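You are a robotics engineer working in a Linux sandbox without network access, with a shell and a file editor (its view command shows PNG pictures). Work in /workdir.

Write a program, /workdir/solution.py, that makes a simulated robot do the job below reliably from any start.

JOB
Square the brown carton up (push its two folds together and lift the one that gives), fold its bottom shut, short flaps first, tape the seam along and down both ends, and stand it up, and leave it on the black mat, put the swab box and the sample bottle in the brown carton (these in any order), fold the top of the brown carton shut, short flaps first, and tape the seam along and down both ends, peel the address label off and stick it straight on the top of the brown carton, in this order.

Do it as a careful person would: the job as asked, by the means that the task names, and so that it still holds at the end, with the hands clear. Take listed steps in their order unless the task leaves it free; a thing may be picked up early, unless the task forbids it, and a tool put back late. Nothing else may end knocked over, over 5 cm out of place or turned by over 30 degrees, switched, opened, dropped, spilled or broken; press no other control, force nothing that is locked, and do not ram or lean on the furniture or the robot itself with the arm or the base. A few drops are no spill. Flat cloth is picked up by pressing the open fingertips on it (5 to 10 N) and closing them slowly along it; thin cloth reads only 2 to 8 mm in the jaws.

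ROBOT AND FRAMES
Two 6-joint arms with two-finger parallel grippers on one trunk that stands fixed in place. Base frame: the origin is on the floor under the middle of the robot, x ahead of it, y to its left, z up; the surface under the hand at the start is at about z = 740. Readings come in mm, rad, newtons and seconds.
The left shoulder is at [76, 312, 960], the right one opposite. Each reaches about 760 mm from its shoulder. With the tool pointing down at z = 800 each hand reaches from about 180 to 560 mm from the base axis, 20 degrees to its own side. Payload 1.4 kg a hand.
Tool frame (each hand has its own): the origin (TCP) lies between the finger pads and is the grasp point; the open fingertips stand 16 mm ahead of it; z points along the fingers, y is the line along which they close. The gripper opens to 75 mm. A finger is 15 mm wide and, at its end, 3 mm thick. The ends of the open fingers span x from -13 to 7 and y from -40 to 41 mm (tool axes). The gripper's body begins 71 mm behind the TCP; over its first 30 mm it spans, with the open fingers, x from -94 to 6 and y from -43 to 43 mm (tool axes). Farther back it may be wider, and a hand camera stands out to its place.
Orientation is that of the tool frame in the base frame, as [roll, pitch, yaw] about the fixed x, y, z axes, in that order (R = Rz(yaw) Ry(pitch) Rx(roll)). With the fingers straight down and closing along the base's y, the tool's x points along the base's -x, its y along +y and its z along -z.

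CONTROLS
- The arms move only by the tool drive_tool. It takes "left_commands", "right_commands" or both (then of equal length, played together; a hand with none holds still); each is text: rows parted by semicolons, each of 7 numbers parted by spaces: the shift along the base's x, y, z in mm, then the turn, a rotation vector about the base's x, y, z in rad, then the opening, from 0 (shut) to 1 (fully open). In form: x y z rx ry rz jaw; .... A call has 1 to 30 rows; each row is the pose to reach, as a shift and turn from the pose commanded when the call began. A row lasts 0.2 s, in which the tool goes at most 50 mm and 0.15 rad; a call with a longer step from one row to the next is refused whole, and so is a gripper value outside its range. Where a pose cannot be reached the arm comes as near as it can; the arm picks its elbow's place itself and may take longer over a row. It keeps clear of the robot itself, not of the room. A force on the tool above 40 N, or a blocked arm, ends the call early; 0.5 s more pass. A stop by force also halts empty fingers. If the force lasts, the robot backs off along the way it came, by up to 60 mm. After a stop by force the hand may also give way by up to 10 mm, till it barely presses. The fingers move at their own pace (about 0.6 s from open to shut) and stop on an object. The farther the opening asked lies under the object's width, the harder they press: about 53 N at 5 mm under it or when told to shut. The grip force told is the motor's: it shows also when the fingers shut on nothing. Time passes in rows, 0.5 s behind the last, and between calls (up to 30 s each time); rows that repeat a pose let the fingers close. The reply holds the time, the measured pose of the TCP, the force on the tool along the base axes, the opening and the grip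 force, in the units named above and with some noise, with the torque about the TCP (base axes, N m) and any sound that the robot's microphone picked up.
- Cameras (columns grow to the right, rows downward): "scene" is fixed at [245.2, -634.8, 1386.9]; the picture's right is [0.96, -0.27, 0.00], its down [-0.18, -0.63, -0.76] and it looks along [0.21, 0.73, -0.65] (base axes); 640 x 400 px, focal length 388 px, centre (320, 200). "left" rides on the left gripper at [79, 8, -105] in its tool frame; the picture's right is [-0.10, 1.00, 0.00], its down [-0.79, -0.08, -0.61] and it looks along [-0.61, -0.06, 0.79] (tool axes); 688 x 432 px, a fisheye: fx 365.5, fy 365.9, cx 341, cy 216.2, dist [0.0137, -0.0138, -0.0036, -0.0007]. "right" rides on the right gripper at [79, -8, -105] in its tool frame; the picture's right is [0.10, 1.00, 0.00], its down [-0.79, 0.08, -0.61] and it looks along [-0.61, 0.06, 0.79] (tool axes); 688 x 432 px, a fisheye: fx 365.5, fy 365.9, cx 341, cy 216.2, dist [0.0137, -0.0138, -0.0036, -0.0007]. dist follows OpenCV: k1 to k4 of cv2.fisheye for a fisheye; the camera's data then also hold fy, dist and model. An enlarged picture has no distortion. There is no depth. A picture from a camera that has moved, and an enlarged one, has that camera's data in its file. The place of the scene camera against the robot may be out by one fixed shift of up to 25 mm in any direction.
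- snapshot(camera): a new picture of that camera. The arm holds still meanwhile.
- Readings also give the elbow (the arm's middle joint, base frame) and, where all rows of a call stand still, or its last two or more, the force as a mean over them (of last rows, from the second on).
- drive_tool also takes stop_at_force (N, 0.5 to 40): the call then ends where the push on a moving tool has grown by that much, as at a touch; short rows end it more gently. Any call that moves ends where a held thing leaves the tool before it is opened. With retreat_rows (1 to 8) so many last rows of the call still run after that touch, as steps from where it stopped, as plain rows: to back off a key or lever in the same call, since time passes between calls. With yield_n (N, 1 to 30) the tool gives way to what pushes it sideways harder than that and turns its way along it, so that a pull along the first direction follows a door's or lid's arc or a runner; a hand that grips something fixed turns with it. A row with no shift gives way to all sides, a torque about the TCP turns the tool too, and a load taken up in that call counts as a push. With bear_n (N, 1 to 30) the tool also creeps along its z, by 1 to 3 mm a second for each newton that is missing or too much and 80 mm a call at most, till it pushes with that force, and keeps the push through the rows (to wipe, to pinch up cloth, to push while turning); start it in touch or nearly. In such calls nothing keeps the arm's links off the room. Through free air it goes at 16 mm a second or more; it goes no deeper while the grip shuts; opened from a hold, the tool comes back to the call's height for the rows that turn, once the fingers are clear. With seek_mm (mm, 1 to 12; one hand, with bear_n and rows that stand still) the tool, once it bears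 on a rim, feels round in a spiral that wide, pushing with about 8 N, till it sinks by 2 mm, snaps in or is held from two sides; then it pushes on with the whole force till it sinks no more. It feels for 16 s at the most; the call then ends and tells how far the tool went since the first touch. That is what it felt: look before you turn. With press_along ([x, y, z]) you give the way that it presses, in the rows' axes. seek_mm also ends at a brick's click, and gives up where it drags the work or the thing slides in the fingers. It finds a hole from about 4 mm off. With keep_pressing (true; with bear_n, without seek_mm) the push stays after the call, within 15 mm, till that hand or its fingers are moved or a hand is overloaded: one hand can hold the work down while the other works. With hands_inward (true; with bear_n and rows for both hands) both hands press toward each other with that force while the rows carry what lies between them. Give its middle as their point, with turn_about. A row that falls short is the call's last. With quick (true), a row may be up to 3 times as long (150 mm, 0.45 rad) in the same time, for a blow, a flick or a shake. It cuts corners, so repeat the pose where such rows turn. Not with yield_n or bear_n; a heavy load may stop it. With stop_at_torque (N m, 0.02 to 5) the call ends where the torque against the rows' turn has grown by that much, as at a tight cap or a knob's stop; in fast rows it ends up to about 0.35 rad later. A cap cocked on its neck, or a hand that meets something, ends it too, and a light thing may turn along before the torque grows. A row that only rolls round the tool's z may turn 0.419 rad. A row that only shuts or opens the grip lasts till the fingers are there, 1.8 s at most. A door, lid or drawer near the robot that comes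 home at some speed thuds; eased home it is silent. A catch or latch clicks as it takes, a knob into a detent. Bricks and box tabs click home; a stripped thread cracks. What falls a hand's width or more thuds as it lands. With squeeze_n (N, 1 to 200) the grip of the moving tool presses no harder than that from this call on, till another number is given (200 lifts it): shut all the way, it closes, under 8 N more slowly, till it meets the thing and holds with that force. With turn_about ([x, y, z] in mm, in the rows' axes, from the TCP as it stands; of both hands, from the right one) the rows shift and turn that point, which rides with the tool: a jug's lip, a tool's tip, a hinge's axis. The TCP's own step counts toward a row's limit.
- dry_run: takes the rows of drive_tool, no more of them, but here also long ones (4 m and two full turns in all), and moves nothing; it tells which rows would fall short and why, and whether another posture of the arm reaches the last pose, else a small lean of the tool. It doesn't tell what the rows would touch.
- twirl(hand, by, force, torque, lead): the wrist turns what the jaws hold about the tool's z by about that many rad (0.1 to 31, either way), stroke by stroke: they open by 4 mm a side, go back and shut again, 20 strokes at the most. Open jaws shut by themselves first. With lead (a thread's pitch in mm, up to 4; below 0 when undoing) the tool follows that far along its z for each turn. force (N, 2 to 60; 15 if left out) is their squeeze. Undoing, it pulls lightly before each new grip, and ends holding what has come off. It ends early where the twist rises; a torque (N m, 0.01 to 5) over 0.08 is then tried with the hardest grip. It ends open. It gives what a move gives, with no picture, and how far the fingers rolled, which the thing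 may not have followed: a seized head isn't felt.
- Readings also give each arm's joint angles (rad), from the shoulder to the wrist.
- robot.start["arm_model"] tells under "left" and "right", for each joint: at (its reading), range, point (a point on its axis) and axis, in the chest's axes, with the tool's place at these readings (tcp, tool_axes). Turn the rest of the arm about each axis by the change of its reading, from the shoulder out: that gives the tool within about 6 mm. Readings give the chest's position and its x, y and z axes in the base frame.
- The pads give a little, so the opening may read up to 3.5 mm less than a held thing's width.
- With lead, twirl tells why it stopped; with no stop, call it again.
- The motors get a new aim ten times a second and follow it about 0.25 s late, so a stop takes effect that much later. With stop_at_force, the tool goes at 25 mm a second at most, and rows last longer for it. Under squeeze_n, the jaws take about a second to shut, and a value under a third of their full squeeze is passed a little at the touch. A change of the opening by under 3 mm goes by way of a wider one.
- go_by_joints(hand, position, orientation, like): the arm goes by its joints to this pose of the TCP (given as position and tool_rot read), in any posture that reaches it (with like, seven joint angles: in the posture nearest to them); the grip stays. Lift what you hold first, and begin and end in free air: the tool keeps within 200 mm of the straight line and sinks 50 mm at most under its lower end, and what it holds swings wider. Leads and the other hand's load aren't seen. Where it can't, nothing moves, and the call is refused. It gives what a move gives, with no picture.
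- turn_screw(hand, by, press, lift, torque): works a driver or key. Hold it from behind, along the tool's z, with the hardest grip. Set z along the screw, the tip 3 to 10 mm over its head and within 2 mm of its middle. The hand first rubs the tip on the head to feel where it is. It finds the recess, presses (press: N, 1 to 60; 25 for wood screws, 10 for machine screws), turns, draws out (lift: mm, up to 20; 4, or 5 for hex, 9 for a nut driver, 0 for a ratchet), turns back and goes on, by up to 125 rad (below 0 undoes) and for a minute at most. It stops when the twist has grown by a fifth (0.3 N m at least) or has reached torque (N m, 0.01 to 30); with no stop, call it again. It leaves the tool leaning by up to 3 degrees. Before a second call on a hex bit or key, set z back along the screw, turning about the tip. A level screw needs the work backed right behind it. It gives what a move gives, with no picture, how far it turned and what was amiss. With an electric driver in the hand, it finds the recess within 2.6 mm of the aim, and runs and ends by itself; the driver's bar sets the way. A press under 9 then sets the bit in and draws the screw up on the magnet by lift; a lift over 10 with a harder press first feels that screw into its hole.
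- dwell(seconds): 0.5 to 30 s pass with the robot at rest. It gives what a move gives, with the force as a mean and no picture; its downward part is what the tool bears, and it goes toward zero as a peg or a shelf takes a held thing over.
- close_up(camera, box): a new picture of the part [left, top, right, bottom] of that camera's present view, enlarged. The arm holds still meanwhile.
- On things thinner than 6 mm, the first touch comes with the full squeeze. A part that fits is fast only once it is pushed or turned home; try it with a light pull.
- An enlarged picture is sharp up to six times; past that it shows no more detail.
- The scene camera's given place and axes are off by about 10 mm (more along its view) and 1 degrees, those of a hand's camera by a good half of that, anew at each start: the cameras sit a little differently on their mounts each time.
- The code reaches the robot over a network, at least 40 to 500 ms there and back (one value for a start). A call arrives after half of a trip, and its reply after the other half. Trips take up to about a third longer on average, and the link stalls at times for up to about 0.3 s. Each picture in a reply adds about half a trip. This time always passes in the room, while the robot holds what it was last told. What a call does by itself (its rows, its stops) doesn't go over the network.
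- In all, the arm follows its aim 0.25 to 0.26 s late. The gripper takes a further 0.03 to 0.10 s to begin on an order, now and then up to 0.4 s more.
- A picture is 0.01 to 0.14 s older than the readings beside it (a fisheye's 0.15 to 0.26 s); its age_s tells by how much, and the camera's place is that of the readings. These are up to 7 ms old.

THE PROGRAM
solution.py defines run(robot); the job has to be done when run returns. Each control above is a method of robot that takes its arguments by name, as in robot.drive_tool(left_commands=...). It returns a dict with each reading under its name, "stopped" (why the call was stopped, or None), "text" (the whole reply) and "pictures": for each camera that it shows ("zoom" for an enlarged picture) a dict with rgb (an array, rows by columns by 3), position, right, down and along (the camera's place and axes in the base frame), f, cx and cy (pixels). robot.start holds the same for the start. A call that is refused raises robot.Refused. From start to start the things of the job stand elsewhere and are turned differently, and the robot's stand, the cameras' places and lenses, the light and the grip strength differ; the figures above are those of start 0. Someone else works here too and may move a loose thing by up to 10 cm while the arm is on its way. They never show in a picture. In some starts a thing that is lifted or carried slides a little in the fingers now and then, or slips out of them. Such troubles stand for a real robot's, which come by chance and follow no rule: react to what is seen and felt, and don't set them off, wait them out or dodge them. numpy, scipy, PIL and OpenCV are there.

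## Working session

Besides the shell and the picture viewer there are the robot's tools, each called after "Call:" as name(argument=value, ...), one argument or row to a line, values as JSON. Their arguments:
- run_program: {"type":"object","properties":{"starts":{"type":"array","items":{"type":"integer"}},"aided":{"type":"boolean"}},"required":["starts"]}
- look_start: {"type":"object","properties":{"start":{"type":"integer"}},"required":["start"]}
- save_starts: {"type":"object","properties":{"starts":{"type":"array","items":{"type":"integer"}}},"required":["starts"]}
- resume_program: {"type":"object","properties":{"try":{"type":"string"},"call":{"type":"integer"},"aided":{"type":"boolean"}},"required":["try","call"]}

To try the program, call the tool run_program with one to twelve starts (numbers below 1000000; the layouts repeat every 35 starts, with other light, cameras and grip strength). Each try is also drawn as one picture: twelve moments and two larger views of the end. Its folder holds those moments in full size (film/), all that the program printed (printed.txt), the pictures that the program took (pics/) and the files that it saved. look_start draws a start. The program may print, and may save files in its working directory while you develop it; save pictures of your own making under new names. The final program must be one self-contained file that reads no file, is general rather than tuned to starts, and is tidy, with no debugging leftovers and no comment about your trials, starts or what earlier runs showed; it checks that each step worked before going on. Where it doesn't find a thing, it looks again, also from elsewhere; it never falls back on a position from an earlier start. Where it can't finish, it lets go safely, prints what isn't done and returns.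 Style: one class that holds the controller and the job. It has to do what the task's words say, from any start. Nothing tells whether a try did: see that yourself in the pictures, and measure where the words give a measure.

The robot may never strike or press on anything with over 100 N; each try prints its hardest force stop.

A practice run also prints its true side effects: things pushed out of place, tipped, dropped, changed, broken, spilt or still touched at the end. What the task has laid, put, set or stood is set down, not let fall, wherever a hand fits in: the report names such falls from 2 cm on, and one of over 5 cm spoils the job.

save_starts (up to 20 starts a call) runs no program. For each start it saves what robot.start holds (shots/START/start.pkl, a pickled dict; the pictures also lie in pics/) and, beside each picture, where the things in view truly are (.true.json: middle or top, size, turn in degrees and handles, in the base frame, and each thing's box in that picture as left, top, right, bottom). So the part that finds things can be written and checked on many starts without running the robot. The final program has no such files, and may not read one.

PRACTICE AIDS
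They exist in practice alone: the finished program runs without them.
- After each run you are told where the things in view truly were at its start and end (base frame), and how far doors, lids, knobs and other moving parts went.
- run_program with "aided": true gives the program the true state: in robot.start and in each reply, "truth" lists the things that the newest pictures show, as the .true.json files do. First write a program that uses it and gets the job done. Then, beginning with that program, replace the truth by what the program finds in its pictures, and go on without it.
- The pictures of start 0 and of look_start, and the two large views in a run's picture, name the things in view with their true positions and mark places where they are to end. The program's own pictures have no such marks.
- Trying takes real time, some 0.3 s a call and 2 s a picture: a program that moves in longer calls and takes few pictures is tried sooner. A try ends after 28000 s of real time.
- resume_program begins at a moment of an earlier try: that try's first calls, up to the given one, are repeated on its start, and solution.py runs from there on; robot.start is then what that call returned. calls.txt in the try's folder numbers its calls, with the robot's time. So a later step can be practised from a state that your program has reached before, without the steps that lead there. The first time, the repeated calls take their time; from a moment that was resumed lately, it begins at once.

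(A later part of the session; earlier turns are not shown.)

```bash
cd /workdir; cat src/c_core.py
```

```text
class Packer:
    """The controller of both arms, and the job."""

    def __init__(self, robot):
        self.robot = robot
        self.rng = np.random.default_rng(0)
        self.arms = {hand: SimpleNamespace(side=side, fix=NO_FIX, jaw=1.0, weight=0.0, balance=ZERO,
                                           held=None, cargo=np.zeros((0, 4)), colours=[], visited=[], apexes=None)
                     for hand, side in SIDES.items()}
        self.places = {}  # where each thing was last seen
        self.solids = {}  # what the arms keep clear of
        self.sightings = []  # edges of known outlines in pictures, for the calibration
        self.read(robot.start)
        for hand, arm in self.arms.items():
            self.rest(hand)
            picture = robot.start["pictures"][hand]
            p, R = arm.sent
            axes = Rotation.from_matrix(np.c_[picture["right"], picture["down"], picture["along"]]).as_matrix()
            arm.mount = (picture["position"] - p) @ R, R.T @ axes
            lens = [[picture["f"], 0, picture["cx"]], [0, picture["fy"], picture["cy"]], [0, 0, 1]]
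            pinhole = [[FOCAL, 0, MIDDLE[0]], [0, FOCAL, MIDDLE[1]], [0, 0, 1]]
            arm.lens = cv2.fisheye.initUndistortRectifyMap(
                np.array(lens), np.array(picture["dist"], float), np.eye(3), np.array(pinhole), (WIDTH, HEIGHT),
                cv2.CV_32FC1)

    # ------------------------------------------------------------------------- moving

    def call(self, control, **arguments):
        reply = getattr(self.robot, control)(**arguments)
        if "left_tool_rot" in reply:
            self.read(reply)
        return reply

    def read(self, reply):
        self.reply = {key: value for key, value in reply.items() if key != "pictures"}
        for hand, arm in self.arms.items():
            R = Rotation.from_euler("xyz", reply[hand + "_tool_rot"]).as_matrix()
            arm.q = inverse(arm.side, NO_FIX, np.array(reply[hand + "_position"]), R)[0]
            arm.width = reply[hand + "_width"]

    def rest(self, hand):
        """Takes the arm's measured pose as the commanded one."""
        arm = self.arms[hand]
        pose = forward(arm.side, NO_FIX, arm.q)
        arm.sent, arm.ordered, arm.goal, arm.force, arm.bias = (pose.p, pose.R), arm.q, arm.q, ZERO, np.zeros(6)

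    def pose(self, hand, q=None):
        arm = self.arms[hand]
        return forward(arm.side, arm.fix, arm.q if q is None else q)

    def where(self, hand, point=TIP):
        pose = self.pose(hand)
        return pose.p + pose.R @ point

    def joints(self, hand, target):
        arm = self.arms[hand]
        return inverse(arm.side, arm.fix, target.p - target.R @ target.point, target.R)

    def order(self, hand, q, force=ZERO, point=TIP):
        """What the soft joints must be told so as to stand at q, bear their load and press with that force."""
        arm, pose = self.arms[hand], self.pose(hand, q)
        torque = 0
        for push, spot in ((force, point), (arm.weight * Z, arm.balance)):
            lever = (pose.p + pose.R @ spot)[..., None, :] - pose.origins
            torque = torque + (np.cross(pose.axes, lever) * push[..., None, :]).sum(-1)
        return np.clip(q + torque / STIFFNESS + arm.bias, LOWEST + 0.7, HIGHEST - 0.7)

    def drive(self, orders, jaws, hold=0, **options):
        """Plays lists of joint orders and openings, with rows between where a step would be too long."""
        marks = {hand: np.c_[np.vstack([self.arms[hand].ordered, q]), np.r_[self.arms[hand].jaw, jaws[hand]]]
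                 for hand, q in orders.items()}
        counts = 1
        for hand, mark in marks.items():
            pose = forward(SIDES[hand], NO_FIX, np.linspace(mark[:-1, :6], mark[1:, :6], 9))
            turns = norm(spin_of((pose.R[1:] @ back(pose.R[:-1])).reshape(-1, 3, 3))).reshape(8, -1)
            steps = np.maximum(norm(np.diff(pose.p, axis=0)) / 44, turns / 7.8).max(0) * 8
            counts = np.maximum(counts, np.ceil(steps).astype(int))
        times = np.concatenate([k + np.arange(1, n + 1) / n for k, n in enumerate(counts)] + [[len(counts)] * hold])
        heard = ""
        while len(times):
            rows = {hand: vec(*(np.interp(times[:30], np.arange(len(mark)), column) for column in mark.T))
                    for hand, mark in marks.items()}
            poses = {hand: forward(SIDES[hand], NO_FIX, row[:, :6]) for hand, row in rows.items()}
            turns = {hand: np.radians(spin_of(pose.R @ self.arms[hand].sent[1].T)) for hand, pose in poses.items()}
            count = min(np.argmax(np.r_[norm(turn) > 2.4, True]) for turn in turns.values())
            for hand, pose in poses.items():
                arm = self.arms[hand]
                table = np.c_[pose.p - arm.sent[0], turns[hand], rows[hand][:, 6]][:count]
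                options[hand + "_commands"] = ";".join(" ".join("%.5f" % x for x in row) for row in table)
                arm.sent = pose.p[count - 1], pose.R[count - 1]
                arm.ordered, arm.jaw = rows[hand][count - 1, :6], rows[hand][count - 1, 6]
            reply = self.call("drive_tool", **options)
            if reply["stopped"] or "out of reach" in reply["text"]:
                for hand in marks:
                    self.rest(hand)
                raise RuntimeError("a move was cut short: %s" % (reply["stopped"] or "out of reach"))
            heard += "".join(line for line in reply["text"].splitlines() if line.startswith("heard"))
            times = times[count:]
        return heard

    def move(self, speed=30, hold=0, **ways):
        """Moves the hands in straight lines through their aims, at so many mm a row."""
        ways = {hand: way if isinstance(way, list) else [way] for hand, way in ways.items()}
        orders, jaws = {hand: [] for hand in ways}, {hand: [self.arms[hand].jaw] for hand in ways}
        state = {hand: (self.arms[hand].goal, self.arms[hand].force) for hand in ways}
        for leg in range(max(map(len, ways.values()))):
            spans, count = {}, 1
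            for hand, way in ways.items():
                target, pose = way[min(leg, len(way) - 1)], self.pose(hand, state[hand][0])
                shift, turn = target.p - pose.p - pose.R @ target.point, spin_of(target.R @ pose.R.T)
                spans[hand] = target, shift, turn
                count = max(count, norm(shift) / speed, norm(turn) / 6, norm(target.force - state[hand][1]) / 6)
            to_go = np.linspace(1, 0, int(np.ceil(count)) + 1)[1:, None]
            for hand, (target, shift, turn) in spans.items():
                q, slack = self.joints(hand, aim(target.p - to_go * shift, spin(-to_go * turn) @ target.R,
                                                 point=target.point))
                if slack.min() < -1:
                    raise RuntimeError("the %s hand cannot reach %s" % (hand, target.p.round()))
                force = target.force + to_go * (state[hand][1] - target.force)
                orders[hand] += list(self.order(hand, q, force, target.point))
                jaw = jaws[hand][-1] if target.jaw is None else target.jaw
                jaws[hand] += list(jaw + to_go[:, 0] * (jaws[hand][-1] - jaw))
                state[hand] = q[-1], target.force
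        for hand in ways:
            self.arms[hand].goal, self.arms[hand].force = state[hand]
        return self.drive(orders, {hand: jaw[1:] for hand, jaw in jaws.items()}, hold)

    def lag(self, hand, point=TIP):
        """From where the point of the tool is to where it should be."""
        goal = self.pose(hand, self.arms[hand].goal)
        return goal.p + goal.R @ point - self.where(hand, point)

    def trim(self, hand, point=TIP, touching=None, gain=0.8):
        """Makes the next orders allow for the lag, except along the direction of a touch."""
        arm = self.arms[hand]
        if touching is None:
            arm.bias = arm.bias + gain * (arm.goal - arm.q)
        else:
            lag, goal = self.lag(hand, point), self.pose(hand, arm.goal)
            lag = lag - touching * (lag @ touching)
            arm.bias = arm.bias + gain * (inverse(arm.side, arm.fix, goal.p + lag, goal.R)[0] - arm.goal)

    def reach(self, speed=20, within=1.5, **targets):
        """Moves through free air and corrects until the hands are there."""
        for _ in range(4):
            self.move(speed, 1, **targets)
            if all(norm(self.lag(hand, target.point)) < within for hand, target in targets.items()):
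                return
            for hand in targets:
                self.trim(hand)

    def grip(self, hand, jaw, squeeze=200):
        """Only opens or shuts the fingers; gives the opening in mm."""
        self.drive({hand: [self.arms[hand].ordered]}, {hand: [jaw]}, 5 if jaw == 0 else 2, squeeze_n=squeeze)
        return self.arms[hand].width

    # ------------------------------------------------------------------------- planning

    def balls(self, hand, q=None, jaw=None):
        arm = self.arms[hand]
        return arm_balls(self.pose(hand, q), np.vstack([arm.cargo, hand_balls(arm.jaw if jaw is None else jaw)]))

    def obstacles(self, ignore=()):
        return [box for name, boxes in self.solids.items() if name not in ignore for box in boxes]

    def room(self, hand, q, jaw=None, ignore=()):
        """The gap between the arm in these postures and the table, the things and the other arm."""
        centres, radii = self.balls(hand, q, jaw)
        if "fingers" in ignore:
            count = len(self.arms[hand].cargo)
            centres, radii = centres[..., count:, :], radii[count:]
        gap = box_gap(centres[..., :-2, :], radii[:-2], [PLATFORM, *self.obstacles(ignore)])
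        bulky = radii > (9 if "fingers" in ignore else 0)
        gap = np.minimum(gap, (centres[..., 2] - radii)[..., bulky].min(-1) - MAT_TOP)
        if "arm" not in ignore:
            others, sizes = self.balls("left" if hand == "right" else "right")
            apart = (cdist(centres.reshape(-1, 3), others) - sizes).min(1).reshape(centres.shape[:-1]) - radii
            gap = np.minimum(gap, apart.min(-1) - 12)
        return gap

    def route(self, hand, goal, jaw, hints, wide):
        """Postures that lead to the goal, so wide of everything, by a lazy search of a random road map."""
        arm = self.arms[hand]
        ends = np.array([arm.goal, goal])
        pose = self.pose(hand, ends)
        clear = [inverse(arm.side, arm.fix, pose.p + way * far, pose.R)
                 for way in (Z, -pose.R[..., 2], unit(Z - pose.R[..., 2])) for far in (30, 70, 120, 180)]
        between = np.linspace(*ends, 110) + self.rng.normal(size=(110, 6)) * (25, 0, 0, 0, 20, 15)
        between[:, 1:4] = self.rng.uniform((-50, 35, -25), (45, 125, 84), (110, 3))
        near = np.linspace(*ends, 70) + self.rng.normal(size=(70, 6)) * 13 - (0, 10, 5, 0, 0, 0)
        nodes = np.vstack([q[slack > 3] for q, slack in clear] + [between, near, *hints])
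        nodes = nodes.clip(LOWEST + (4, 4, 4, 4, 12, 4), HIGHEST - (4, 4, 4, 4, 12, 4))
        nodes = np.vstack([ends, nodes[self.room(hand, nodes, jaw) > wide / 2]])
        start_gaps = self.room(hand, ends, jaw)
        cost = cdist(nodes * SWEEP, nodes * SWEEP) + 60
        checked = set()
        for _ in range(500):
            distance, before = dijkstra(cost, indices=1, return_predecessors=True)
            if distance[0] > 1e5:
                break
            path = [0]
            while path[-1] != 1:
                path.append(before[path[-1]])
            for i, j in zip(path, path[1:]):
                if (i, j) not in checked:
                    q = np.linspace(nodes[i], nodes[j], int(cost[i, j] / 22))
                    needed = np.minimum(wide, (start_gaps - 2 + wide / 150 * cdist(q * SWEEP, ends * SWEEP)).min(1))
                    if (self.room(hand, q, jaw) < needed).any():
                        cost[i, j] = cost[j, i] = np.inf
                        break
                    checked.add((i, j))
            else:
                return nodes[path[1:]]
        return None

    def travel(self, hand, goal, jaw=None, hints=(), hold=0):
        """Takes one arm round all obstacles to a posture or an aim."""
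        arm = self.arms[hand]
        if isinstance(goal, SimpleNamespace):
            jaw, (goal, slack) = goal.jaw, self.joints(hand, goal)
            if slack < 0:
                raise RuntimeError("the %s hand cannot reach its next pose" % hand)
        jaw = arm.jaw if jaw is None else jaw
        for wide in (22, 22, 14, 8, 3):
            path = self.route(hand, goal, max(jaw, arm.width / 75), hints, wide)
            if path is not None:
                break
        else:
            raise RuntimeError("the %s hand finds no free way" % hand)
        marks = np.vstack([arm.goal, path])
        path = np.vstack([np.linspace(a, b, 2 + int(np.abs(b - a).max() / 25))[1:] for a, b in zip(marks, path)])
        arm.goal, arm.force, arm.bias = goal, ZERO, np.zeros(6)
        self.drive({hand: self.order(hand, path)}, {hand: [jaw] * len(path)}, hold)
        return marks

    def park(self, hand):
        """Draws the arm back to its own side, above the robot's platform."""
        self.travel(hand, vec(10 * SIDES[hand], -22, 118, 74, 0, 0))

    def bring(self, **targets):
        """Takes both hands to their aims, one after the other."""
        for hand, other in (("left", "right"), ("right", "left")):
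            if self.room(hand, self.joints(hand, targets[hand])[0], ignore=[*self.solids, "fingers"]) > 15:
                self.travel(hand, targets[hand])
                self.travel(other, targets[other])
                return
        self.park("right")
        self.travel("left", targets["left"])
        self.travel("right", targets["right"])

    def leeway(self, ways, ignore=(), other_arm=False, work=()):
        """For each variant of the hands' aims: the least of the room round the arms and thrice the joints' slack.

        The work is solids that only the fingers may come near.
        """
        worst = np.inf
        for hand, way in ways.items():
            for target in way:
                q, slack = self.joints(hand, target)
                room = self.room(hand, q, target.jaw, ["fingers", *ignore] + ["arm"] * (not other_arm))
                worst = np.minimum(worst, np.minimum(3 * slack, room))
                if work:
                    centres, radii = self.balls(hand, q, target.jaw)
                    worst = np.minimum(worst, box_gap(centres[..., radii > 8, :], radii[radii > 8], work))
        return worst

    def apart(self, aims):
        """The gap between the two arms at these aims."""
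        (left, left_radii), (right, right_radii) = (self.balls(hand, self.joints(hand, aims[hand])[0], 0)
                                                    for hand in SIDES)
        squares = (left ** 2).sum(-1)[..., None] + (right ** 2).sum(-1)[..., None, :] - 2 * left @ back(right)
        return (np.sqrt(np.abs(squares)) - left_radii[:, None] - right_radii).min((-1, -2))

    def choose(self, leeway, liked, low, high, enough=25):
        """Of a plan's settings within bounds, those with enough leeway that lie nearest to the liked ones."""
        liked, low, high = (np.array(values, float) for values in (liked, low, high))

        def score(settings):
            inside = settings.clip(low, high)
            cost = (((settings - liked) / (high - low + 1e-6)) ** 2).sum(1)
            return np.minimum(leeway(*inside.T), enough) - 12 * cost

        best = climb(score, (low + high) / 2, (high - low) / 2, self.rng, 500, 7)[0].clip(low, high)
        return best, float(leeway(*best[:, None])[0])

    # ------------------------------------------------------------------------- seeing

    def eye(self, hand, q, fix=None):
        """The pose of a hand's camera."""
        arm = self.arms[hand]
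        fix = arm.fix if fix is None else fix
        pose, (p, R) = forward(arm.side, fix, q), nudged(arm.mount, fix[12:])
        return pose.p + pose.R @ p, pose.R @ R

    def develop(self, hand, picture):
        """Redraws a picture without distortion, in colours taken against the table's, with the arms masked."""
        arm = self.arms[hand]
        rgb = cv2.remap(np.asarray(picture["rgb"], np.float32), *arm.lens, cv2.INTER_LINEAR, borderValue=(-999,) * 3)
        outside = rgb[..., 0] < 0
        rgb = np.maximum(rgb, 0)
        tone = np.log(cv2.GaussianBlur(rgb, (0, 0), 0.9) + 2)
        tones = np.stack([tone[..., 0] - tone[..., 1], tone[..., 1] - tone[..., 2], tone.mean(2)])
        own = np.zeros((HEIGHT, WIDTH), np.uint8)
        parts = [[(x, side * (arm.width / 2 + out), z) for z, ends, thick in sections for x in ends for out in (0, thick)]
                 for side in (1, -1)
                 for sections in (((17, (-6, 8), 3), (-10, (-25, 8), 7)), ((-10, (-25, 8), 7), (-58, (-60, 4), 27)))]
        for part in parts + [grid((-94, 6), (-50, 50), (-61, -63))]:
            pixels = project(nudged(arm.mount, arm.fix[12:]), np.array(part, float))
            cv2.fillConvexPoly(own, cv2.convexHull(pixels.astype(np.int32)), 1)
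        grey = np.median(tones[:, (own > 0) & ~outside][:, ::7], 1)
        few = tones[:, ~outside][:, ::23]
        pale = (np.abs(few[0] + few[1] - grey[0] - grey[1] - 0.08) < 0.13) & (few[2] > np.percentile(few[2], 72))
        if pale.mean() > 0.03:
            arm.colours.append(np.median(few[:, pale], 1))
        red, yellow, light = tones - np.median(arm.colours or [grey + (0.02, 0.08, 1.2)], 0).astype("f4")[:, None, None]
        hidden = cv2.dilate(own | outside, np.ones((9, 9) if arm.apexes is not None else (27, 27), np.uint8))
        eye = self.eye(hand, arm.q)
        centres, radii = self.balls("left" if hand == "right" else "right")
        for pixel, centre, radius in zip(project(eye, centres), (centres - eye[0]) @ eye[1], radii):
            if centre[2] > 0.35 * norm(centre):
                size = FOCAL * (radius + 10) * norm(centre) / centre[2] ** 2
                cv2.circle(hidden, (int(pixel[0]), int(pixel[1])), int(size), 1, -1)
        return SimpleNamespace(hand=hand, q=arm.q, eye=eye, rgb=rgb, red=red, yellow=yellow, light=light,
                               hidden=hidden > 0, maps={}, sums={})

    def register(self, view, names, reaches=(10, 5, 3), spread=(4, 1)):
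        """Fits a picture's camera pose to the edges of the mat or the flat carton, and notes them."""
        change, spread = np.zeros(6), np.repeat(spread, 3)
        for reach in reaches:
            parts = []
            for name in names:
                points, normals, kind, noise = RIMS[name]
                place = self.places[name]
                found, planes = find_edges(view, nudged(view.eye, change), at(place, points),
                                           normals @ rz(place[2]).T, kind, reach)
                count = found.sum()
                parts.append((points[found], at(place, points[found]), planes[found], np.full(count, noise),
                              np.full(count, name == "flat")))
            points, spots, planes, noise, on_flat = (np.concatenate(column) for column in zip(*parts))
            if len(points) < 20:
                return False
            for _ in range(4):
                miss, slope = slopes(lambda x: misfit(nudged(view.eye, x), spots, planes) / noise, change)
                weighted = slope.T / (1 + (miss / (0.22 * reach)) ** 2)
                change = change - np.linalg.solve(weighted @ slope + np.diag(spread ** -2.0),
                                                  weighted @ miss + change / spread ** 2)
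        good = np.flatnonzero(np.abs(miss) < 0.9)
        if len(good) < max(20, 0.6 * len(miss)):
            return False
        view.eye = nudged(view.eye, change)
        keep = self.rng.permutation(good)[:48]
        play = slope[keep] * PLAY
        whiten = np.linalg.inv(np.linalg.cholesky(np.eye(len(keep)) + play @ play.T)) / noise[keep]
        self.sightings.append(SimpleNamespace(hand=view.hand, q=view.q, points=points[keep], planes=planes[keep],
                                              on_flat=on_flat[keep], whiten=whiten))
        return True

    def calibrate(self, flat_place):
        """Fits both arms' fixes and the mat's place to all sightings; gives the place of the sighted flat carton."""
        hands = list(self.arms)
        groups = [[s for s in self.sightings if s.hand == hand] for hand in hands]
        sizes = [len(s.points) for group in groups for s in group]

        def misses(x):
            parts, tips = [], []
            for hand, group, fix in zip(hands, groups, x[:36].reshape(2, 18)):
                if group:
                    eyes = zip(*self.eye(hand, np.array([s.q for s in group]), fix))
                    on_mat, on_flat = (rz(x[k + 2]).T for k in (36, 39))
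                    for s, (p, R) in zip(group, eyes):
                        spots = np.where(s.on_flat[:, None], s.points @ on_flat + (x[39], x[40], 0),
                                         s.points @ on_mat + (x[36], x[37], 0))
                        parts.append(s.whiten @ (FOCAL * (unit((spots - p) @ R) * s.planes).sum(1)))
                arm = self.arms[hand]
                if arm.apexes is not None:
                    tips.append((project(nudged(arm.mount, fix[12:]), APEXES) - arm.apexes).ravel())
            return np.concatenate(parts + tips + [x[:36] / np.tile(FIX_SPREAD, 2), [x[38] / 2]])

        x = np.r_[self.arms["left"].fix, self.arms["right"].fix, self.places["mat"], flat_place]
        for _ in range(4):
            miss, slope = slopes(misses, x)
            errors = np.array([(part ** 2).sum() for part in np.split(miss, np.cumsum(sizes))[:-1]])
            weights = np.ones(len(miss))
            weights[:sum(sizes)] = np.repeat(1 / (1 + errors / max(30, 3 * np.median(errors))), sizes)
            weighted = slope.T * weights
            step = np.linalg.solve(weighted @ slope + 1e-6 * np.eye(len(x)), weighted @ miss)
            x = x - step
            if np.abs(step).max() < 0.3:
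                break
        self.arms["left"].fix, self.arms["right"].fix, self.places["mat"] = x[:18], x[18:36], x[36:39]
        return x[39:]

    def snap(self, hand):
        return self.develop(hand, self.call("snapshot", camera=hand)["pictures"][hand])

    def vantage(self, hand, target, distance, steep, novelty, ignore):
        """A posture from which the camera has a free sight of the target, not far off and not used before."""
        arm, count = self.arms[hand], 4000
        facing = rz(self.rng.uniform(-180, 180, count)) @ ry(self.rng.uniform(*steep, count) - 90) @ DOWN
        eyes = target - facing[..., 2] * self.rng.uniform(*distance, (count, 1))
        R = facing @ rz(self.rng.uniform(-180, 180, count)) @ ry(22)
        q, slack = inverse(arm.side, arm.fix, eyes - R @ arm.mount[0], R)
        usable = (slack > 6) & (np.abs(q[:, 4]) < 65)
        q, eyes = q[usable], eyes[usable]
        cost = norm((q - arm.q) * SWEEP)
        if arm.visited:
            cost -= novelty * cdist(q, arm.visited).min(1).clip(0, 60)
        others, sizes = self.balls("left" if hand == "right" else "right")
        for batch in np.array_split(np.argsort(cost), 1 + len(cost) // 50):
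            sight = np.linspace(eyes[batch], np.broadcast_to(target, (len(batch), 3)), 12, axis=1)[:, :-1]
            past_arm = (cdist(sight.reshape(-1, 3), others) - sizes).min(1).reshape(-1, 11) - np.linspace(20, 90, 11)
            free = (self.room(hand, q[batch], 1) > 30) & (past_arm.min(1) > 0)
            free &= box_gap(sight, 15, self.obstacles(ignore)) > 0
            if free.any():
                arm.visited.append(q[batch[free.argmax()]])
                return arm.visited[-1]
        return None

    def peer(self, hand, target, distance=(290, 400), steep=(50, 88), novelty=6, ignore=("carton",)):
        """Goes where the target can be seen and takes a picture."""
        goal = self.vantage(hand, target, distance, steep, novelty, ignore)
        if goal is None:
            self.park("left" if hand == "right" else "right")
            goal = self.vantage(hand, target, (distance[0], distance[1] + 150), (30, 88), novelty, ignore)
        if goal is None:
            raise RuntimeError("the %s camera finds no free view" % hand)
        self.travel(hand, goal, 1, hold=1)
        return self.snap(hand)

    def look(self, hand, target, **options):
        """A picture of the target whose camera pose is fitted to the mat, which also refines the calibration."""
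        view = self.peer(hand, target, **options)
        if self.register(view, ["mat"]):
            self.sighted_flat = self.calibrate(self.sighted_flat)
        return view

    def fit(self, views, name, near, spread, first=1200):
        """The place near another where a shape fits the pictures best, and its score."""
        return climb(lambda places: match(views, SHAPES[name], places), np.asarray(near, float), spread, self.rng,
                     first)

    def note(self, name, place, shape=None):
        """Remembers where a thing is, also as an obstacle."""
        shape = shape or name
        self.places[name] = place
        self.solids[name] = [solid(place, corners) for corners in BULK.get(shape) or [SHAPES[shape][0][1]]]

    def find_apexes(self, hand, views):
        """Finds the open fingertips in the pictures: they are what stays dark in all."""
        arm = self.arms[hand]
        light = np.max([view.light + 2 * (view.red + view.yellow) for view in views], 0)
        apexes = []
        for column, row in project(arm.mount, APEXES).astype(int):
            patch = cv2.resize(light[row - 30:row + 50, column - 40:column + 40], None, fx=4, fy=4)
            dark = np.percentile(patch[240:], 15)
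            parts = cv2.connectedComponents((patch < dark + 0.55).astype(np.uint8))[1]
            rows, columns = np.nonzero(parts == np.bincount(parts[-1], minlength=2)[1:].argmax() + 1)
            if not len(rows) or rows.min() < 8 or (rows < rows.min() + 40).sum() > 2000:
                return
            apexes.append((column - 40.4 + columns[rows < rows.min() + 6].mean() / 4, row - 30.4 + rows.min() / 4))
        if (np.abs(np.diff(apexes - project(arm.mount, APEXES), axis=0)) < (20, 7)).all():
            arm.apexes = np.array(apexes)
```

```bash
cd /workdir; cat src/d0_survey.py src/d1_square.py src/d2_pick.py
```

```text
    # ------------------------------------------------------------------------- the survey

    def furnish(self, margin=0):
        """Places the furniture round the mat."""
        for name, corners in FURNITURE.items():
            middle, half, axes = solid(self.places["mat"], corners)
            self.solids[name] = [(middle, half + (margin, margin, 0), axes)]

    def survey(self):
        """Calibrates both arms on the flat carton and the mat."""
        view = self.develop("right", self.robot.start["pictures"]["right"])
        for heading in (0, 25, -25, None):
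            flat = self.fit([view], "flat", (420, -50, 0), (250, 250, 90))[0]
            right, seen = fill([view], SHAPES["flat"], flat)
            if right > 0.75 and seen > 0.3:
                break
            if heading is None:
                raise RuntimeError("the flat carton is not in sight")
            self.travel("right", aim((280, -200 + 4 * heading, 990), rz(heading) @ ry(-12) @ DOWN, 1), hold=1)
            view = self.snap("right")
        self.places["mat"], self.places["flat"] = flat * (1, 1, 0), flat
        self.furnish(70)
        self.solids["things"] = [solid(flat * (1, 1, 0), block(600, 900, TABLE, 830))]
        views = []
        for hand in ("right", "left"):
            self.park("left" if hand == "right" else "right")
            for count in range(9):
                view = self.peer(hand, at(self.places["flat"], 750 * Z), (330, 450), (45, 88), 25, ["things"])
                self.place_on_flat(view)
                views.append(view)
                if count >= 3:
                    self.find_apexes(hand, [view for view in views if view.hand == hand])
                if self.register(view, ["flat"], (14, 7, 4), (12, 3)):
                    self.places["flat"] = self.calibrate(self.places["flat"])
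                if self.arms[hand].apexes is not None:
                    break
        for view in views:
            view.eye = self.eye(view.hand, view.q)
        self.places["mat"] = self.fit(views, "mat", self.places["flat"] * (1, 1, 0), (130, 130, 3))[0]
        for _ in range(2):
            self.sightings = []
            placed = [view for view in views if self.register(view, ["mat", "flat"], (12, 6, 3), (6, 1.5))]
            if len(placed) < 5:
                raise RuntimeError("the mat's edges are not clear in the pictures")
            self.places["flat"] = self.sighted_flat = self.calibrate(self.places["flat"])
            for view in views:
                view.eye = self.eye(view.hand, view.q)
        self.furnish()
        self.places["flat"] = self.right_way_round(views, self.places["flat"])
        for hand, side in SIDES.items():
            views.append(self.look(hand, at(self.places["mat"], (40, 270 * side, 770)), ignore=["things"]))
        for name, (_, middle, spread) in HAUNTS.items():
            self.note(name, self.fit(views, name, self.places["mat"] + middle, spread, 4000)[0])
        self.homes = dict(self.places)
        del self.solids["things"]
        self.note("carton", self.places["flat"], "flat")
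        self.places["carton"] = at(self.places["flat"], 70 * Y) + self.places["flat"] * Z
        self.views = views

    @staticmethod
    def right_way_round(views, flat):
        """Of the flat carton's two headings, the one that has the slots between its upper flaps at its left."""
        def slots(place):
            lines = grid(np.arange(22, 39, 2), np.r_[-112:-59:4, 60:113:4], [751])[:, (1, 0, 2)].reshape(9, -1, 3)
            depth = 0
            for view in views:
                pixels = project(view.eye, at(place, lines)).clip(-1, WIDTH)
                clear = sample(view.hidden.astype(np.float32), pixels).max(0) == 0
                light = sample(view.light, pixels)[:, clear].sum(1)
                depth += np.median(light) - light.min()
            return depth

        return max((vec(*flat[:2], wrap(flat[2] + turn)) for turn in (0, 180)), key=slots)

    def place_on_flat(self, view):
        """Turns a picture's camera pose until the flat carton's silhouette fits."""
        local = (at(self.places["flat"], SHAPES["flat"][0][1]) - view.eye[0]) @ view.eye[1]
        toward = unit(local.mean(0))

        def score(changes):
            moved = (local - changes[:, None, 3:] * toward) @ spin(changes[:, :3])
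            return cover(view, "brown", project((ZERO, np.eye(3)), moved))

        change = climb(score, np.zeros(4), (10, 10, 10, 30), self.rng)[0]
        view.eye = view.eye[0] + view.eye[1] @ toward * change[3], view.eye[1] @ spin(change[:3])

    # ------------------------------------------------------------------------- squaring

    def clear_of_things(self, place, points, ignore=()):
        """The gap between points of the carton at these places and the other things."""
        return box_gap(at(place[..., None, :], points), 0, self.obstacles(("carton", *ignore)))

    def views_of(self, place, height):
        """A picture of the carton from each hand."""
        return [self.look(hand, at(place, height * Z), distance=(300, 400), steep=(30, 65)) for hand in SIDES]

    def see_tube(self, near, *shapes):
        """Finds the untaped carton; gives its place, the angle by which it is open, and which shape it has."""
        views = self.views_of(near, 790 if not shapes else 840)
        fits = {shape: climb(lambda x: match(views, [("brown", shape(x[:, 3].clip(0, 135)), 1)], x[:, :3]),
                             np.r_[near, 65], (100, 100, 30, 68), self.rng, 3000, 13)
                for shape in shapes or [lying_tube]}
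        shape = max(fits, key=lambda shape: fits[shape][1])
        place, angle = fits[shape][0][:3], fits[shape][0][3].clip(0, 135)
        self.places["carton"], self.solids["carton"] = place, [solid(place, shape(angle))]
        self.trace(shape.__name__, views, [("brown", shape(angle), 1)], place, angle)
        return place, angle, shape

    def squaring_leeway(self, x, y, yaw, along, pitch, left_lean, right_lean):
        place = vec(x, y, yaw)

        def tip(side, y, z, lean):
            return on(place, vec(along, y, z), leaning(side, pitch, lean), 0)

        ways = {"left": [tip(1, END + 16, 745, left_lean)],
                "right": [tip(-1, -258, 745, right_lean), tip(-1, -58, 872, 10)]}
        for hand, side in SIDES.items():
            ways[hand].append(pinch(place, side, vec(-38, 0, 790), 25, 20))
        walls = np.vstack([grid(np.linspace(-120, 120, 7), [y], [z]) for y, z in ((-243, 748), (END, 748), (130, 815))])
        on_table = x - (self.places["mat"][0] - 95)
        return np.minimum(self.leeway(ways, ["carton"]), np.minimum(self.clear_of_things(place, walls), on_table + 25))

    def squaring_hands(self, place):
        """Where along the folds the tips push, the hands' pitch and leans, and the leeway that this leaves."""
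        return self.choose(lambda *hands: self.squaring_leeway(*(place + 0 * hands[0][:, None]).T, *hands),
                           *SQUARING_HANDS, 14)

    def align_flat(self, place):
        """Drags the flat carton until it can be opened where it lies; gives its place."""
        mat = self.places["mat"]
        bounds = (*place[:2], 0), (mat[0] - 70, mat[1] - 60, -18), (mat[0] + 90, mat[1] + 170, 18)
        site, best = self.choose(self.squaring_leeway, *np.hstack([bounds, SQUARING_HANDS]), 20)
        for drags in range(12):
            leeway = self.squaring_hands(place)[1]
            self.trace("site", site, best, place, leeway)
            if abs(place[2]) < 20 and leeway > min(10, best - 3) - drags:
                return place
            place = self.see_tube(self.drag(place, site[:3]))[0]
        raise RuntimeError("the flat carton does not come to a place where it can be opened")

    def drag(self, place, site):
        """Slides the flat carton toward a site under both hands' fingertips; gives where it should then be."""
        start, site = (at(spot, (0, -70, 0)) + spot * Z for spot in (place, site))
        outline = np.vstack([rim(*FLAT_SIZE, 748)[0][::5], SHAPES["flat"][0][1][:4]])
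        tight = max(0, 15 - self.clear_of_things(start, outline))

        def tips(side, goal, pitch, lean, share, z=753, force=0):
            line = (start + share * (goal - start)) * (1, 1, 0) + (share - 0.5) * (goal - start) * Z
            return aim(at(line, (0, 90 * side, z)), leaning(side, pitch, lean), 0, -force * Z)

        def leeway(x, y, yaw, pitch, lean):
            goal = vec(x, y, yaw)
            ways = both(lambda side: [tips(side, goal, pitch, lean, share) for share in (0, 1)])
            gaps = [self.clear_of_things(start + share * (goal - start), outline) + tight * (1 - share)
                    for share in (0.25, 0.5, 0.75, 1)]
            return np.minimum(self.leeway(ways, ["carton"]), np.min(gaps, 0))

        low, high = start - (120, 120, 45), start + (120, 120, 45)
        *goal, pitch, lean = self.choose(leeway, (*site.clip(low, high), 10, 12), (*low, 5, 10), (*high, 45, 45), 12)[0]
        goal = np.array(goal)
        self.trace("drag", start, goal, pitch, lean)
        self.bring(**both(lambda side: tips(side, goal, pitch, lean, 0, 790)))
        self.move(10, 1, **both(lambda side: [tips(side, goal, pitch, lean, 0, force=force) for force in (0, 5)]))
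        self.move(10, 2, **both(lambda side: [tips(side, goal, pitch, lean, share, force=5)
                                              for share in (0.25, 0.5, 0.75, 1, 1.1)]))
        self.move(15, **both(lambda side: tips(side, goal, pitch, lean, 1.1, 790)))
        return at(goal, (0, 70, 0)) + goal * Z

    def square(self):
        """Opens the flat carton and bends its walls past square, so that they spring back to square."""
        place, angle, _ = self.see_tube(self.places["carton"])
        for higher in (0, -1.5, 1.5, 0, -2.5):
            if angle > 78:
                return
            if angle < 25:
                place = self.align_flat(place)
            self.open_tube(place, angle if angle > 12 else 0, higher)
            place, angle, _ = self.see_tube(place)
        if angle <= 78:
            raise RuntimeError("the carton does not stay open")

    def open_tube(self, place, angle, higher):
        """Pushes the two folds together, lifts the one that gives, then squeezes on until the walls are past square.

        The flat carton gives only where the edges of both fingertips bear on the creases, between the two boards.
        """
        along, pitch, *leans = self.squaring_hands(place)[0]
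        levels = np.array([745.0, 745.0])

        def squeeze(angle, push, tilt=0, rise=0, off=0, down=0):
            """Both folds, the carton being open by that angle and tilted up at its left."""
            slope = angle - tilt
            left = vec(along, -96 + 200 * cos(tilt) + off - rise ** 2 / 400, levels[0] + 200 * sin(tilt) + rise)
            right = vec(along, -104 - 140 * cos(slope) - off, levels[1] + 140 * sin(slope) - angle / 20)
            force = push * unit(right - left)
            return {"left": on(place, left, leaning(1, pitch, leans[0]), 0, force - down * Z),
                    "right": on(place, right, leaning(-1, pitch, max(10, leans[1] - angle / 4)), 0, -force - down * Z)}

        def arc(*angles):
            return [squeeze(angle, np.interp(angle, (30, 50, 70, 90), (13, 8.5, 6.5, 5))) for angle in angles]

        def play(*stages, hold=1):
            """Gives the distance between the fingertips."""
            self.move(8, hold, **{hand: [stage[hand] for stage in stages] for hand in SIDES})
            return norm(self.where("left") - self.where("right"))

        def amiss(span, angle):
            """By how much the fingertips are farther apart than the folds should be."""
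            return span - shut + 340 - np.hypot(200 + 140 * cos(angle), 140 * sin(angle))

        beside, shut = squeeze(angle, 0, off=12), 337
        self.bring(**{hand: shifted(target, 45 * Z) for hand, target in beside.items()})
        self.reach(**{hand: shifted(target, 10 * Z) for hand, target in beside.items()})
        if angle == 0:
            play(squeeze(0, 0, off=12, down=8), hold=2)
            tips = np.array([self.where(hand) for hand in SIDES])
            steps = (MAT_TOP - TABLE) * (np.abs(tips[:, 1] - self.places["mat"][1]) > MAT_SIZE[1] / 2 - 3)
            rises = np.array([3.8, 8 + higher]) - 5 * sin(np.array(leans)) - 6 * sin(pitch)
            levels = np.minimum(tips[:, 2] + steps, 744.5) + np.maximum(rises, 1.2)
            self.trace("floor", along, pitch, leans, steps, list(levels * 10))
            for off in (12, 12, 7, 2, -3):
                play(squeeze(0, 0, off=off))
                self.trace("near", off)
                levels += [1.2 * (norm(self.lag(hand)) > 7) for hand in SIDES]
                for hand in SIDES:
                    self.trim(hand, touching=rz(place[2]) @ Y, gain=0.7)
            shut = play(squeeze(0, 5), squeeze(0, 12))
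            self.trace("touch", shut)
            play(squeeze(0, 12, rise=20), squeeze(0, 25, rise=28), squeeze(0, 26, rise=40), hold=3)
            self.trace("lift")
            span = play(squeeze(0, 17, rise=50), squeeze(10, 16, rise=25), squeeze(20, 15), *arc(35), hold=2)
            self.trace("rock", span, amiss(span, 35))
            if not -14 < amiss(span, 35) < 8:
                play(squeeze(20, 8), squeeze(8, 6), squeeze(0, 3), squeeze(0, 0, off=15))
                return
        else:
            play(beside, squeeze(angle, 5))
        for step in range(max(50, int(angle) // 20 * 20 + 30), 111, 20):
            span = play(*arc(step - 10, step))
            self.trace("arc", step, amiss(span, step))
            if step < 60 and amiss(span, step) < -18:
                play(squeeze(step, 0, off=20))
                return
        play(squeeze(122, 6, 8), squeeze(134, 6, 16), hold=35)
        self.trace("over")
        play(squeeze(122, 3, 8), squeeze(110, 2), squeeze(98, 1), squeeze(86, 0), squeeze(84, 0, off=12))
        self.trace("off")

    # ------------------------------------------------------------------------- picking and placing

    def locate(self, hand, name):
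        """Finds a thing anew in the hand's view, or else from elsewhere; tells whether the hand is still over it."""
        before, view = self.places[name], self.snap(hand)
        turn, shape = min(HAUNTS[name][2][2], 90), SHAPES[name]
        for count, spread in enumerate((130, 150, 300, 450)):
            for far in (25, spread):
                place = self.fit([view], name, before, (far, far, turn * far / spread), 2000)[0]
                right, seen = fill([view], shape[:2], place)[0], fill([view], shape[:1], place)[1]
                self.trace("locate " + name, [view], name, place, place - before, right, seen)
                if right > (0.7 if far < spread else 0.6) and seen > 0.3:
                    self.note(name, place)
                    return count == 0 and (np.abs(place - before) < (20, 20, 12)).all()
            view = self.look(hand, at(before, 770 * Z), novelty=25, ignore=[name])
        raise RuntimeError("the %s is not in sight" % name)

    def pick(self, hand, name, plan):
        """Picks a thing up; the plan gives the TCP and the tool's axes in the thing's frame."""
        opening, squeeze, width = GRIPS[name]
        for _ in range(6):
            point, R = plan()

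            def grasp(height):
                return over(on(self.places[name], point, R, opening, point=ZERO), SIDES[hand], height)

            self.travel(hand, grasp(100), hold=1)
            if not self.locate(hand, name):
                continue
            self.reach(within=3, **{hand: grasp(45)})
            if not self.locate(hand, name):
                continue
            self.reach(12, 2, **{hand: grasp(0)})
            found = self.grip(hand, 0, squeeze)
            self.trace("grip " + name, found)
            if abs(found - width) < 6:
                self.take(hand, name, point, R)
                self.move(12, **{hand: shifted(grasp(0), 35 * Z, 0)})
                return
            self.grip(hand, opening)
            self.move(**{hand: grasp(60)})
        raise RuntimeError("the %s cannot be gripped" % name)

    def take(self, hand, name, point, R):
        """From now on the thing counts as a part of the hand."""
        arm = self.arms[hand]
        arm.held, arm.cargo = (name, point, R), np.c_[(BALLS[name][:, :3] - point) @ R, BALLS[name][:, 3]]
        arm.weight, arm.balance = GUN_WEIGHT * (name == "gun"), (GUN_BALANCE - point) @ R
        if name != "label":
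            del self.solids[name]

    def release(self, hand, jaw):
        arm = self.arms[hand]
        arm.held, arm.cargo, arm.weight = None, np.zeros((0, 4)), 0
        self.drive({hand: [self.order(hand, arm.goal)]}, {hand: [arm.jaw]}, 1)
        self.grip(hand, jaw)

    def put(self, hand, place):
        """Sets what the hand holds down on the table."""
        name, point, R = self.arms[hand].held
        target = on(place, point, R, point=ZERO)
        self.travel(hand, shifted(target, 35 * Z))
        self.reach(within=4, **{hand: shifted(target, 16 * Z)})
        self.move(6, 1, **{hand: shifted(target, -2 * Z)})
        self.release(hand, GRIPS[name][0])
        self.move(20, **{hand: [shifted(target, 30 * Z), over(target, SIDES[hand], 70)]})
        self.note(name, place)
        self.trace("put " + name, place)

    def grasp_leeway(self, hand, name, place, point, R):
        grasp = on(place, point, R, GRIPS[name][0], point=ZERO)
        return self.leeway({hand: [grasp, shifted(grasp, 35 * Z), over(grasp, SIDES[hand], 100)]}, [name])

    def free_spot(self, name, place):
        """The gap that a thing at these places has to all else, and to the table's edges."""
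        mat, balls = self.places["mat"], BALLS[name]
        gap = box_gap(at(place[..., None, :], balls[:, :3]), balls[:, 3], self.obstacles([name]))
        return np.minimum(gap, np.minimum(place[..., 0] - mat[0] + 125, mat[1] + 345 - place[..., 1]))

    def plan_stage(self, grips):
        """A spot near the gun's own where the right hand can take it in these ways, out of the carton's way."""
        mat, home = self.places["mat"], self.homes["gun"]
        way = np.linspace(self.places["carton"], self.taping_site(), 3)
        self.solids["site"] = [solid(place, block(235, 2 * END, TABLE, 790)) for place in way]
        self.solids["site"].append(solid(way[-1], roofed(916)))

        def leeway(x, y, yaw):
            place = vec(x, y, yaw)
            return np.min([self.free_spot("gun", place)]
                          + [self.grasp_leeway("right", "gun", place, *grip) for grip in grips], 0)

        plans = [self.choose(leeway, (*home[:2], 60 * way), (mat[0] - 90, mat[1] - 480, 80 * way - 45),
                             (mat[0] + 190, mat[1] - 200, 80 * way + 45), 22) for way in (1, -1)]
        del self.solids["site"]
        self.trace("plan", *plans)
        return max(plans, key=lambda plan: min(plan[1], 20))[0]

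    def butt_grip(self):
        """The grip on the gun's butt, pitched as far as the arm needs in order to reach the gun's own place."""
        def grip(pitch):
            return BY_THE_BUTT[0], leaning(-1, pitch, 0)

        return grip(self.choose(lambda pitch: self.grasp_leeway("right", "gun", self.homes["gun"], *grip(pitch)),
                                [0], [0], [30], 15)[0][0])

    def stage_gun(self):
        """Turns the gun round on the table, so that the hand can take it by the neck."""
        def plan():
            self.homes["gun"] = self.places["gun"]
            return self.butt_grip()

        self.pick("right", "gun", plan)
        self.homes["gun"] = self.places["gun"]
        self.stage = self.plan_stage([self.arms["right"].held[1:], BY_THE_NECK])
        self.put("right", self.stage)

    def return_gun(self):
        self.pick("right", "gun", self.butt_grip)
        self.put("right", self.homes["gun"])
        self.locate("right", "gun")
        if (np.abs(self.places["gun"] - self.homes["gun"]) > (25, 25, 18)).any():
            raise RuntimeError("the tape gun is not back in its place")
```

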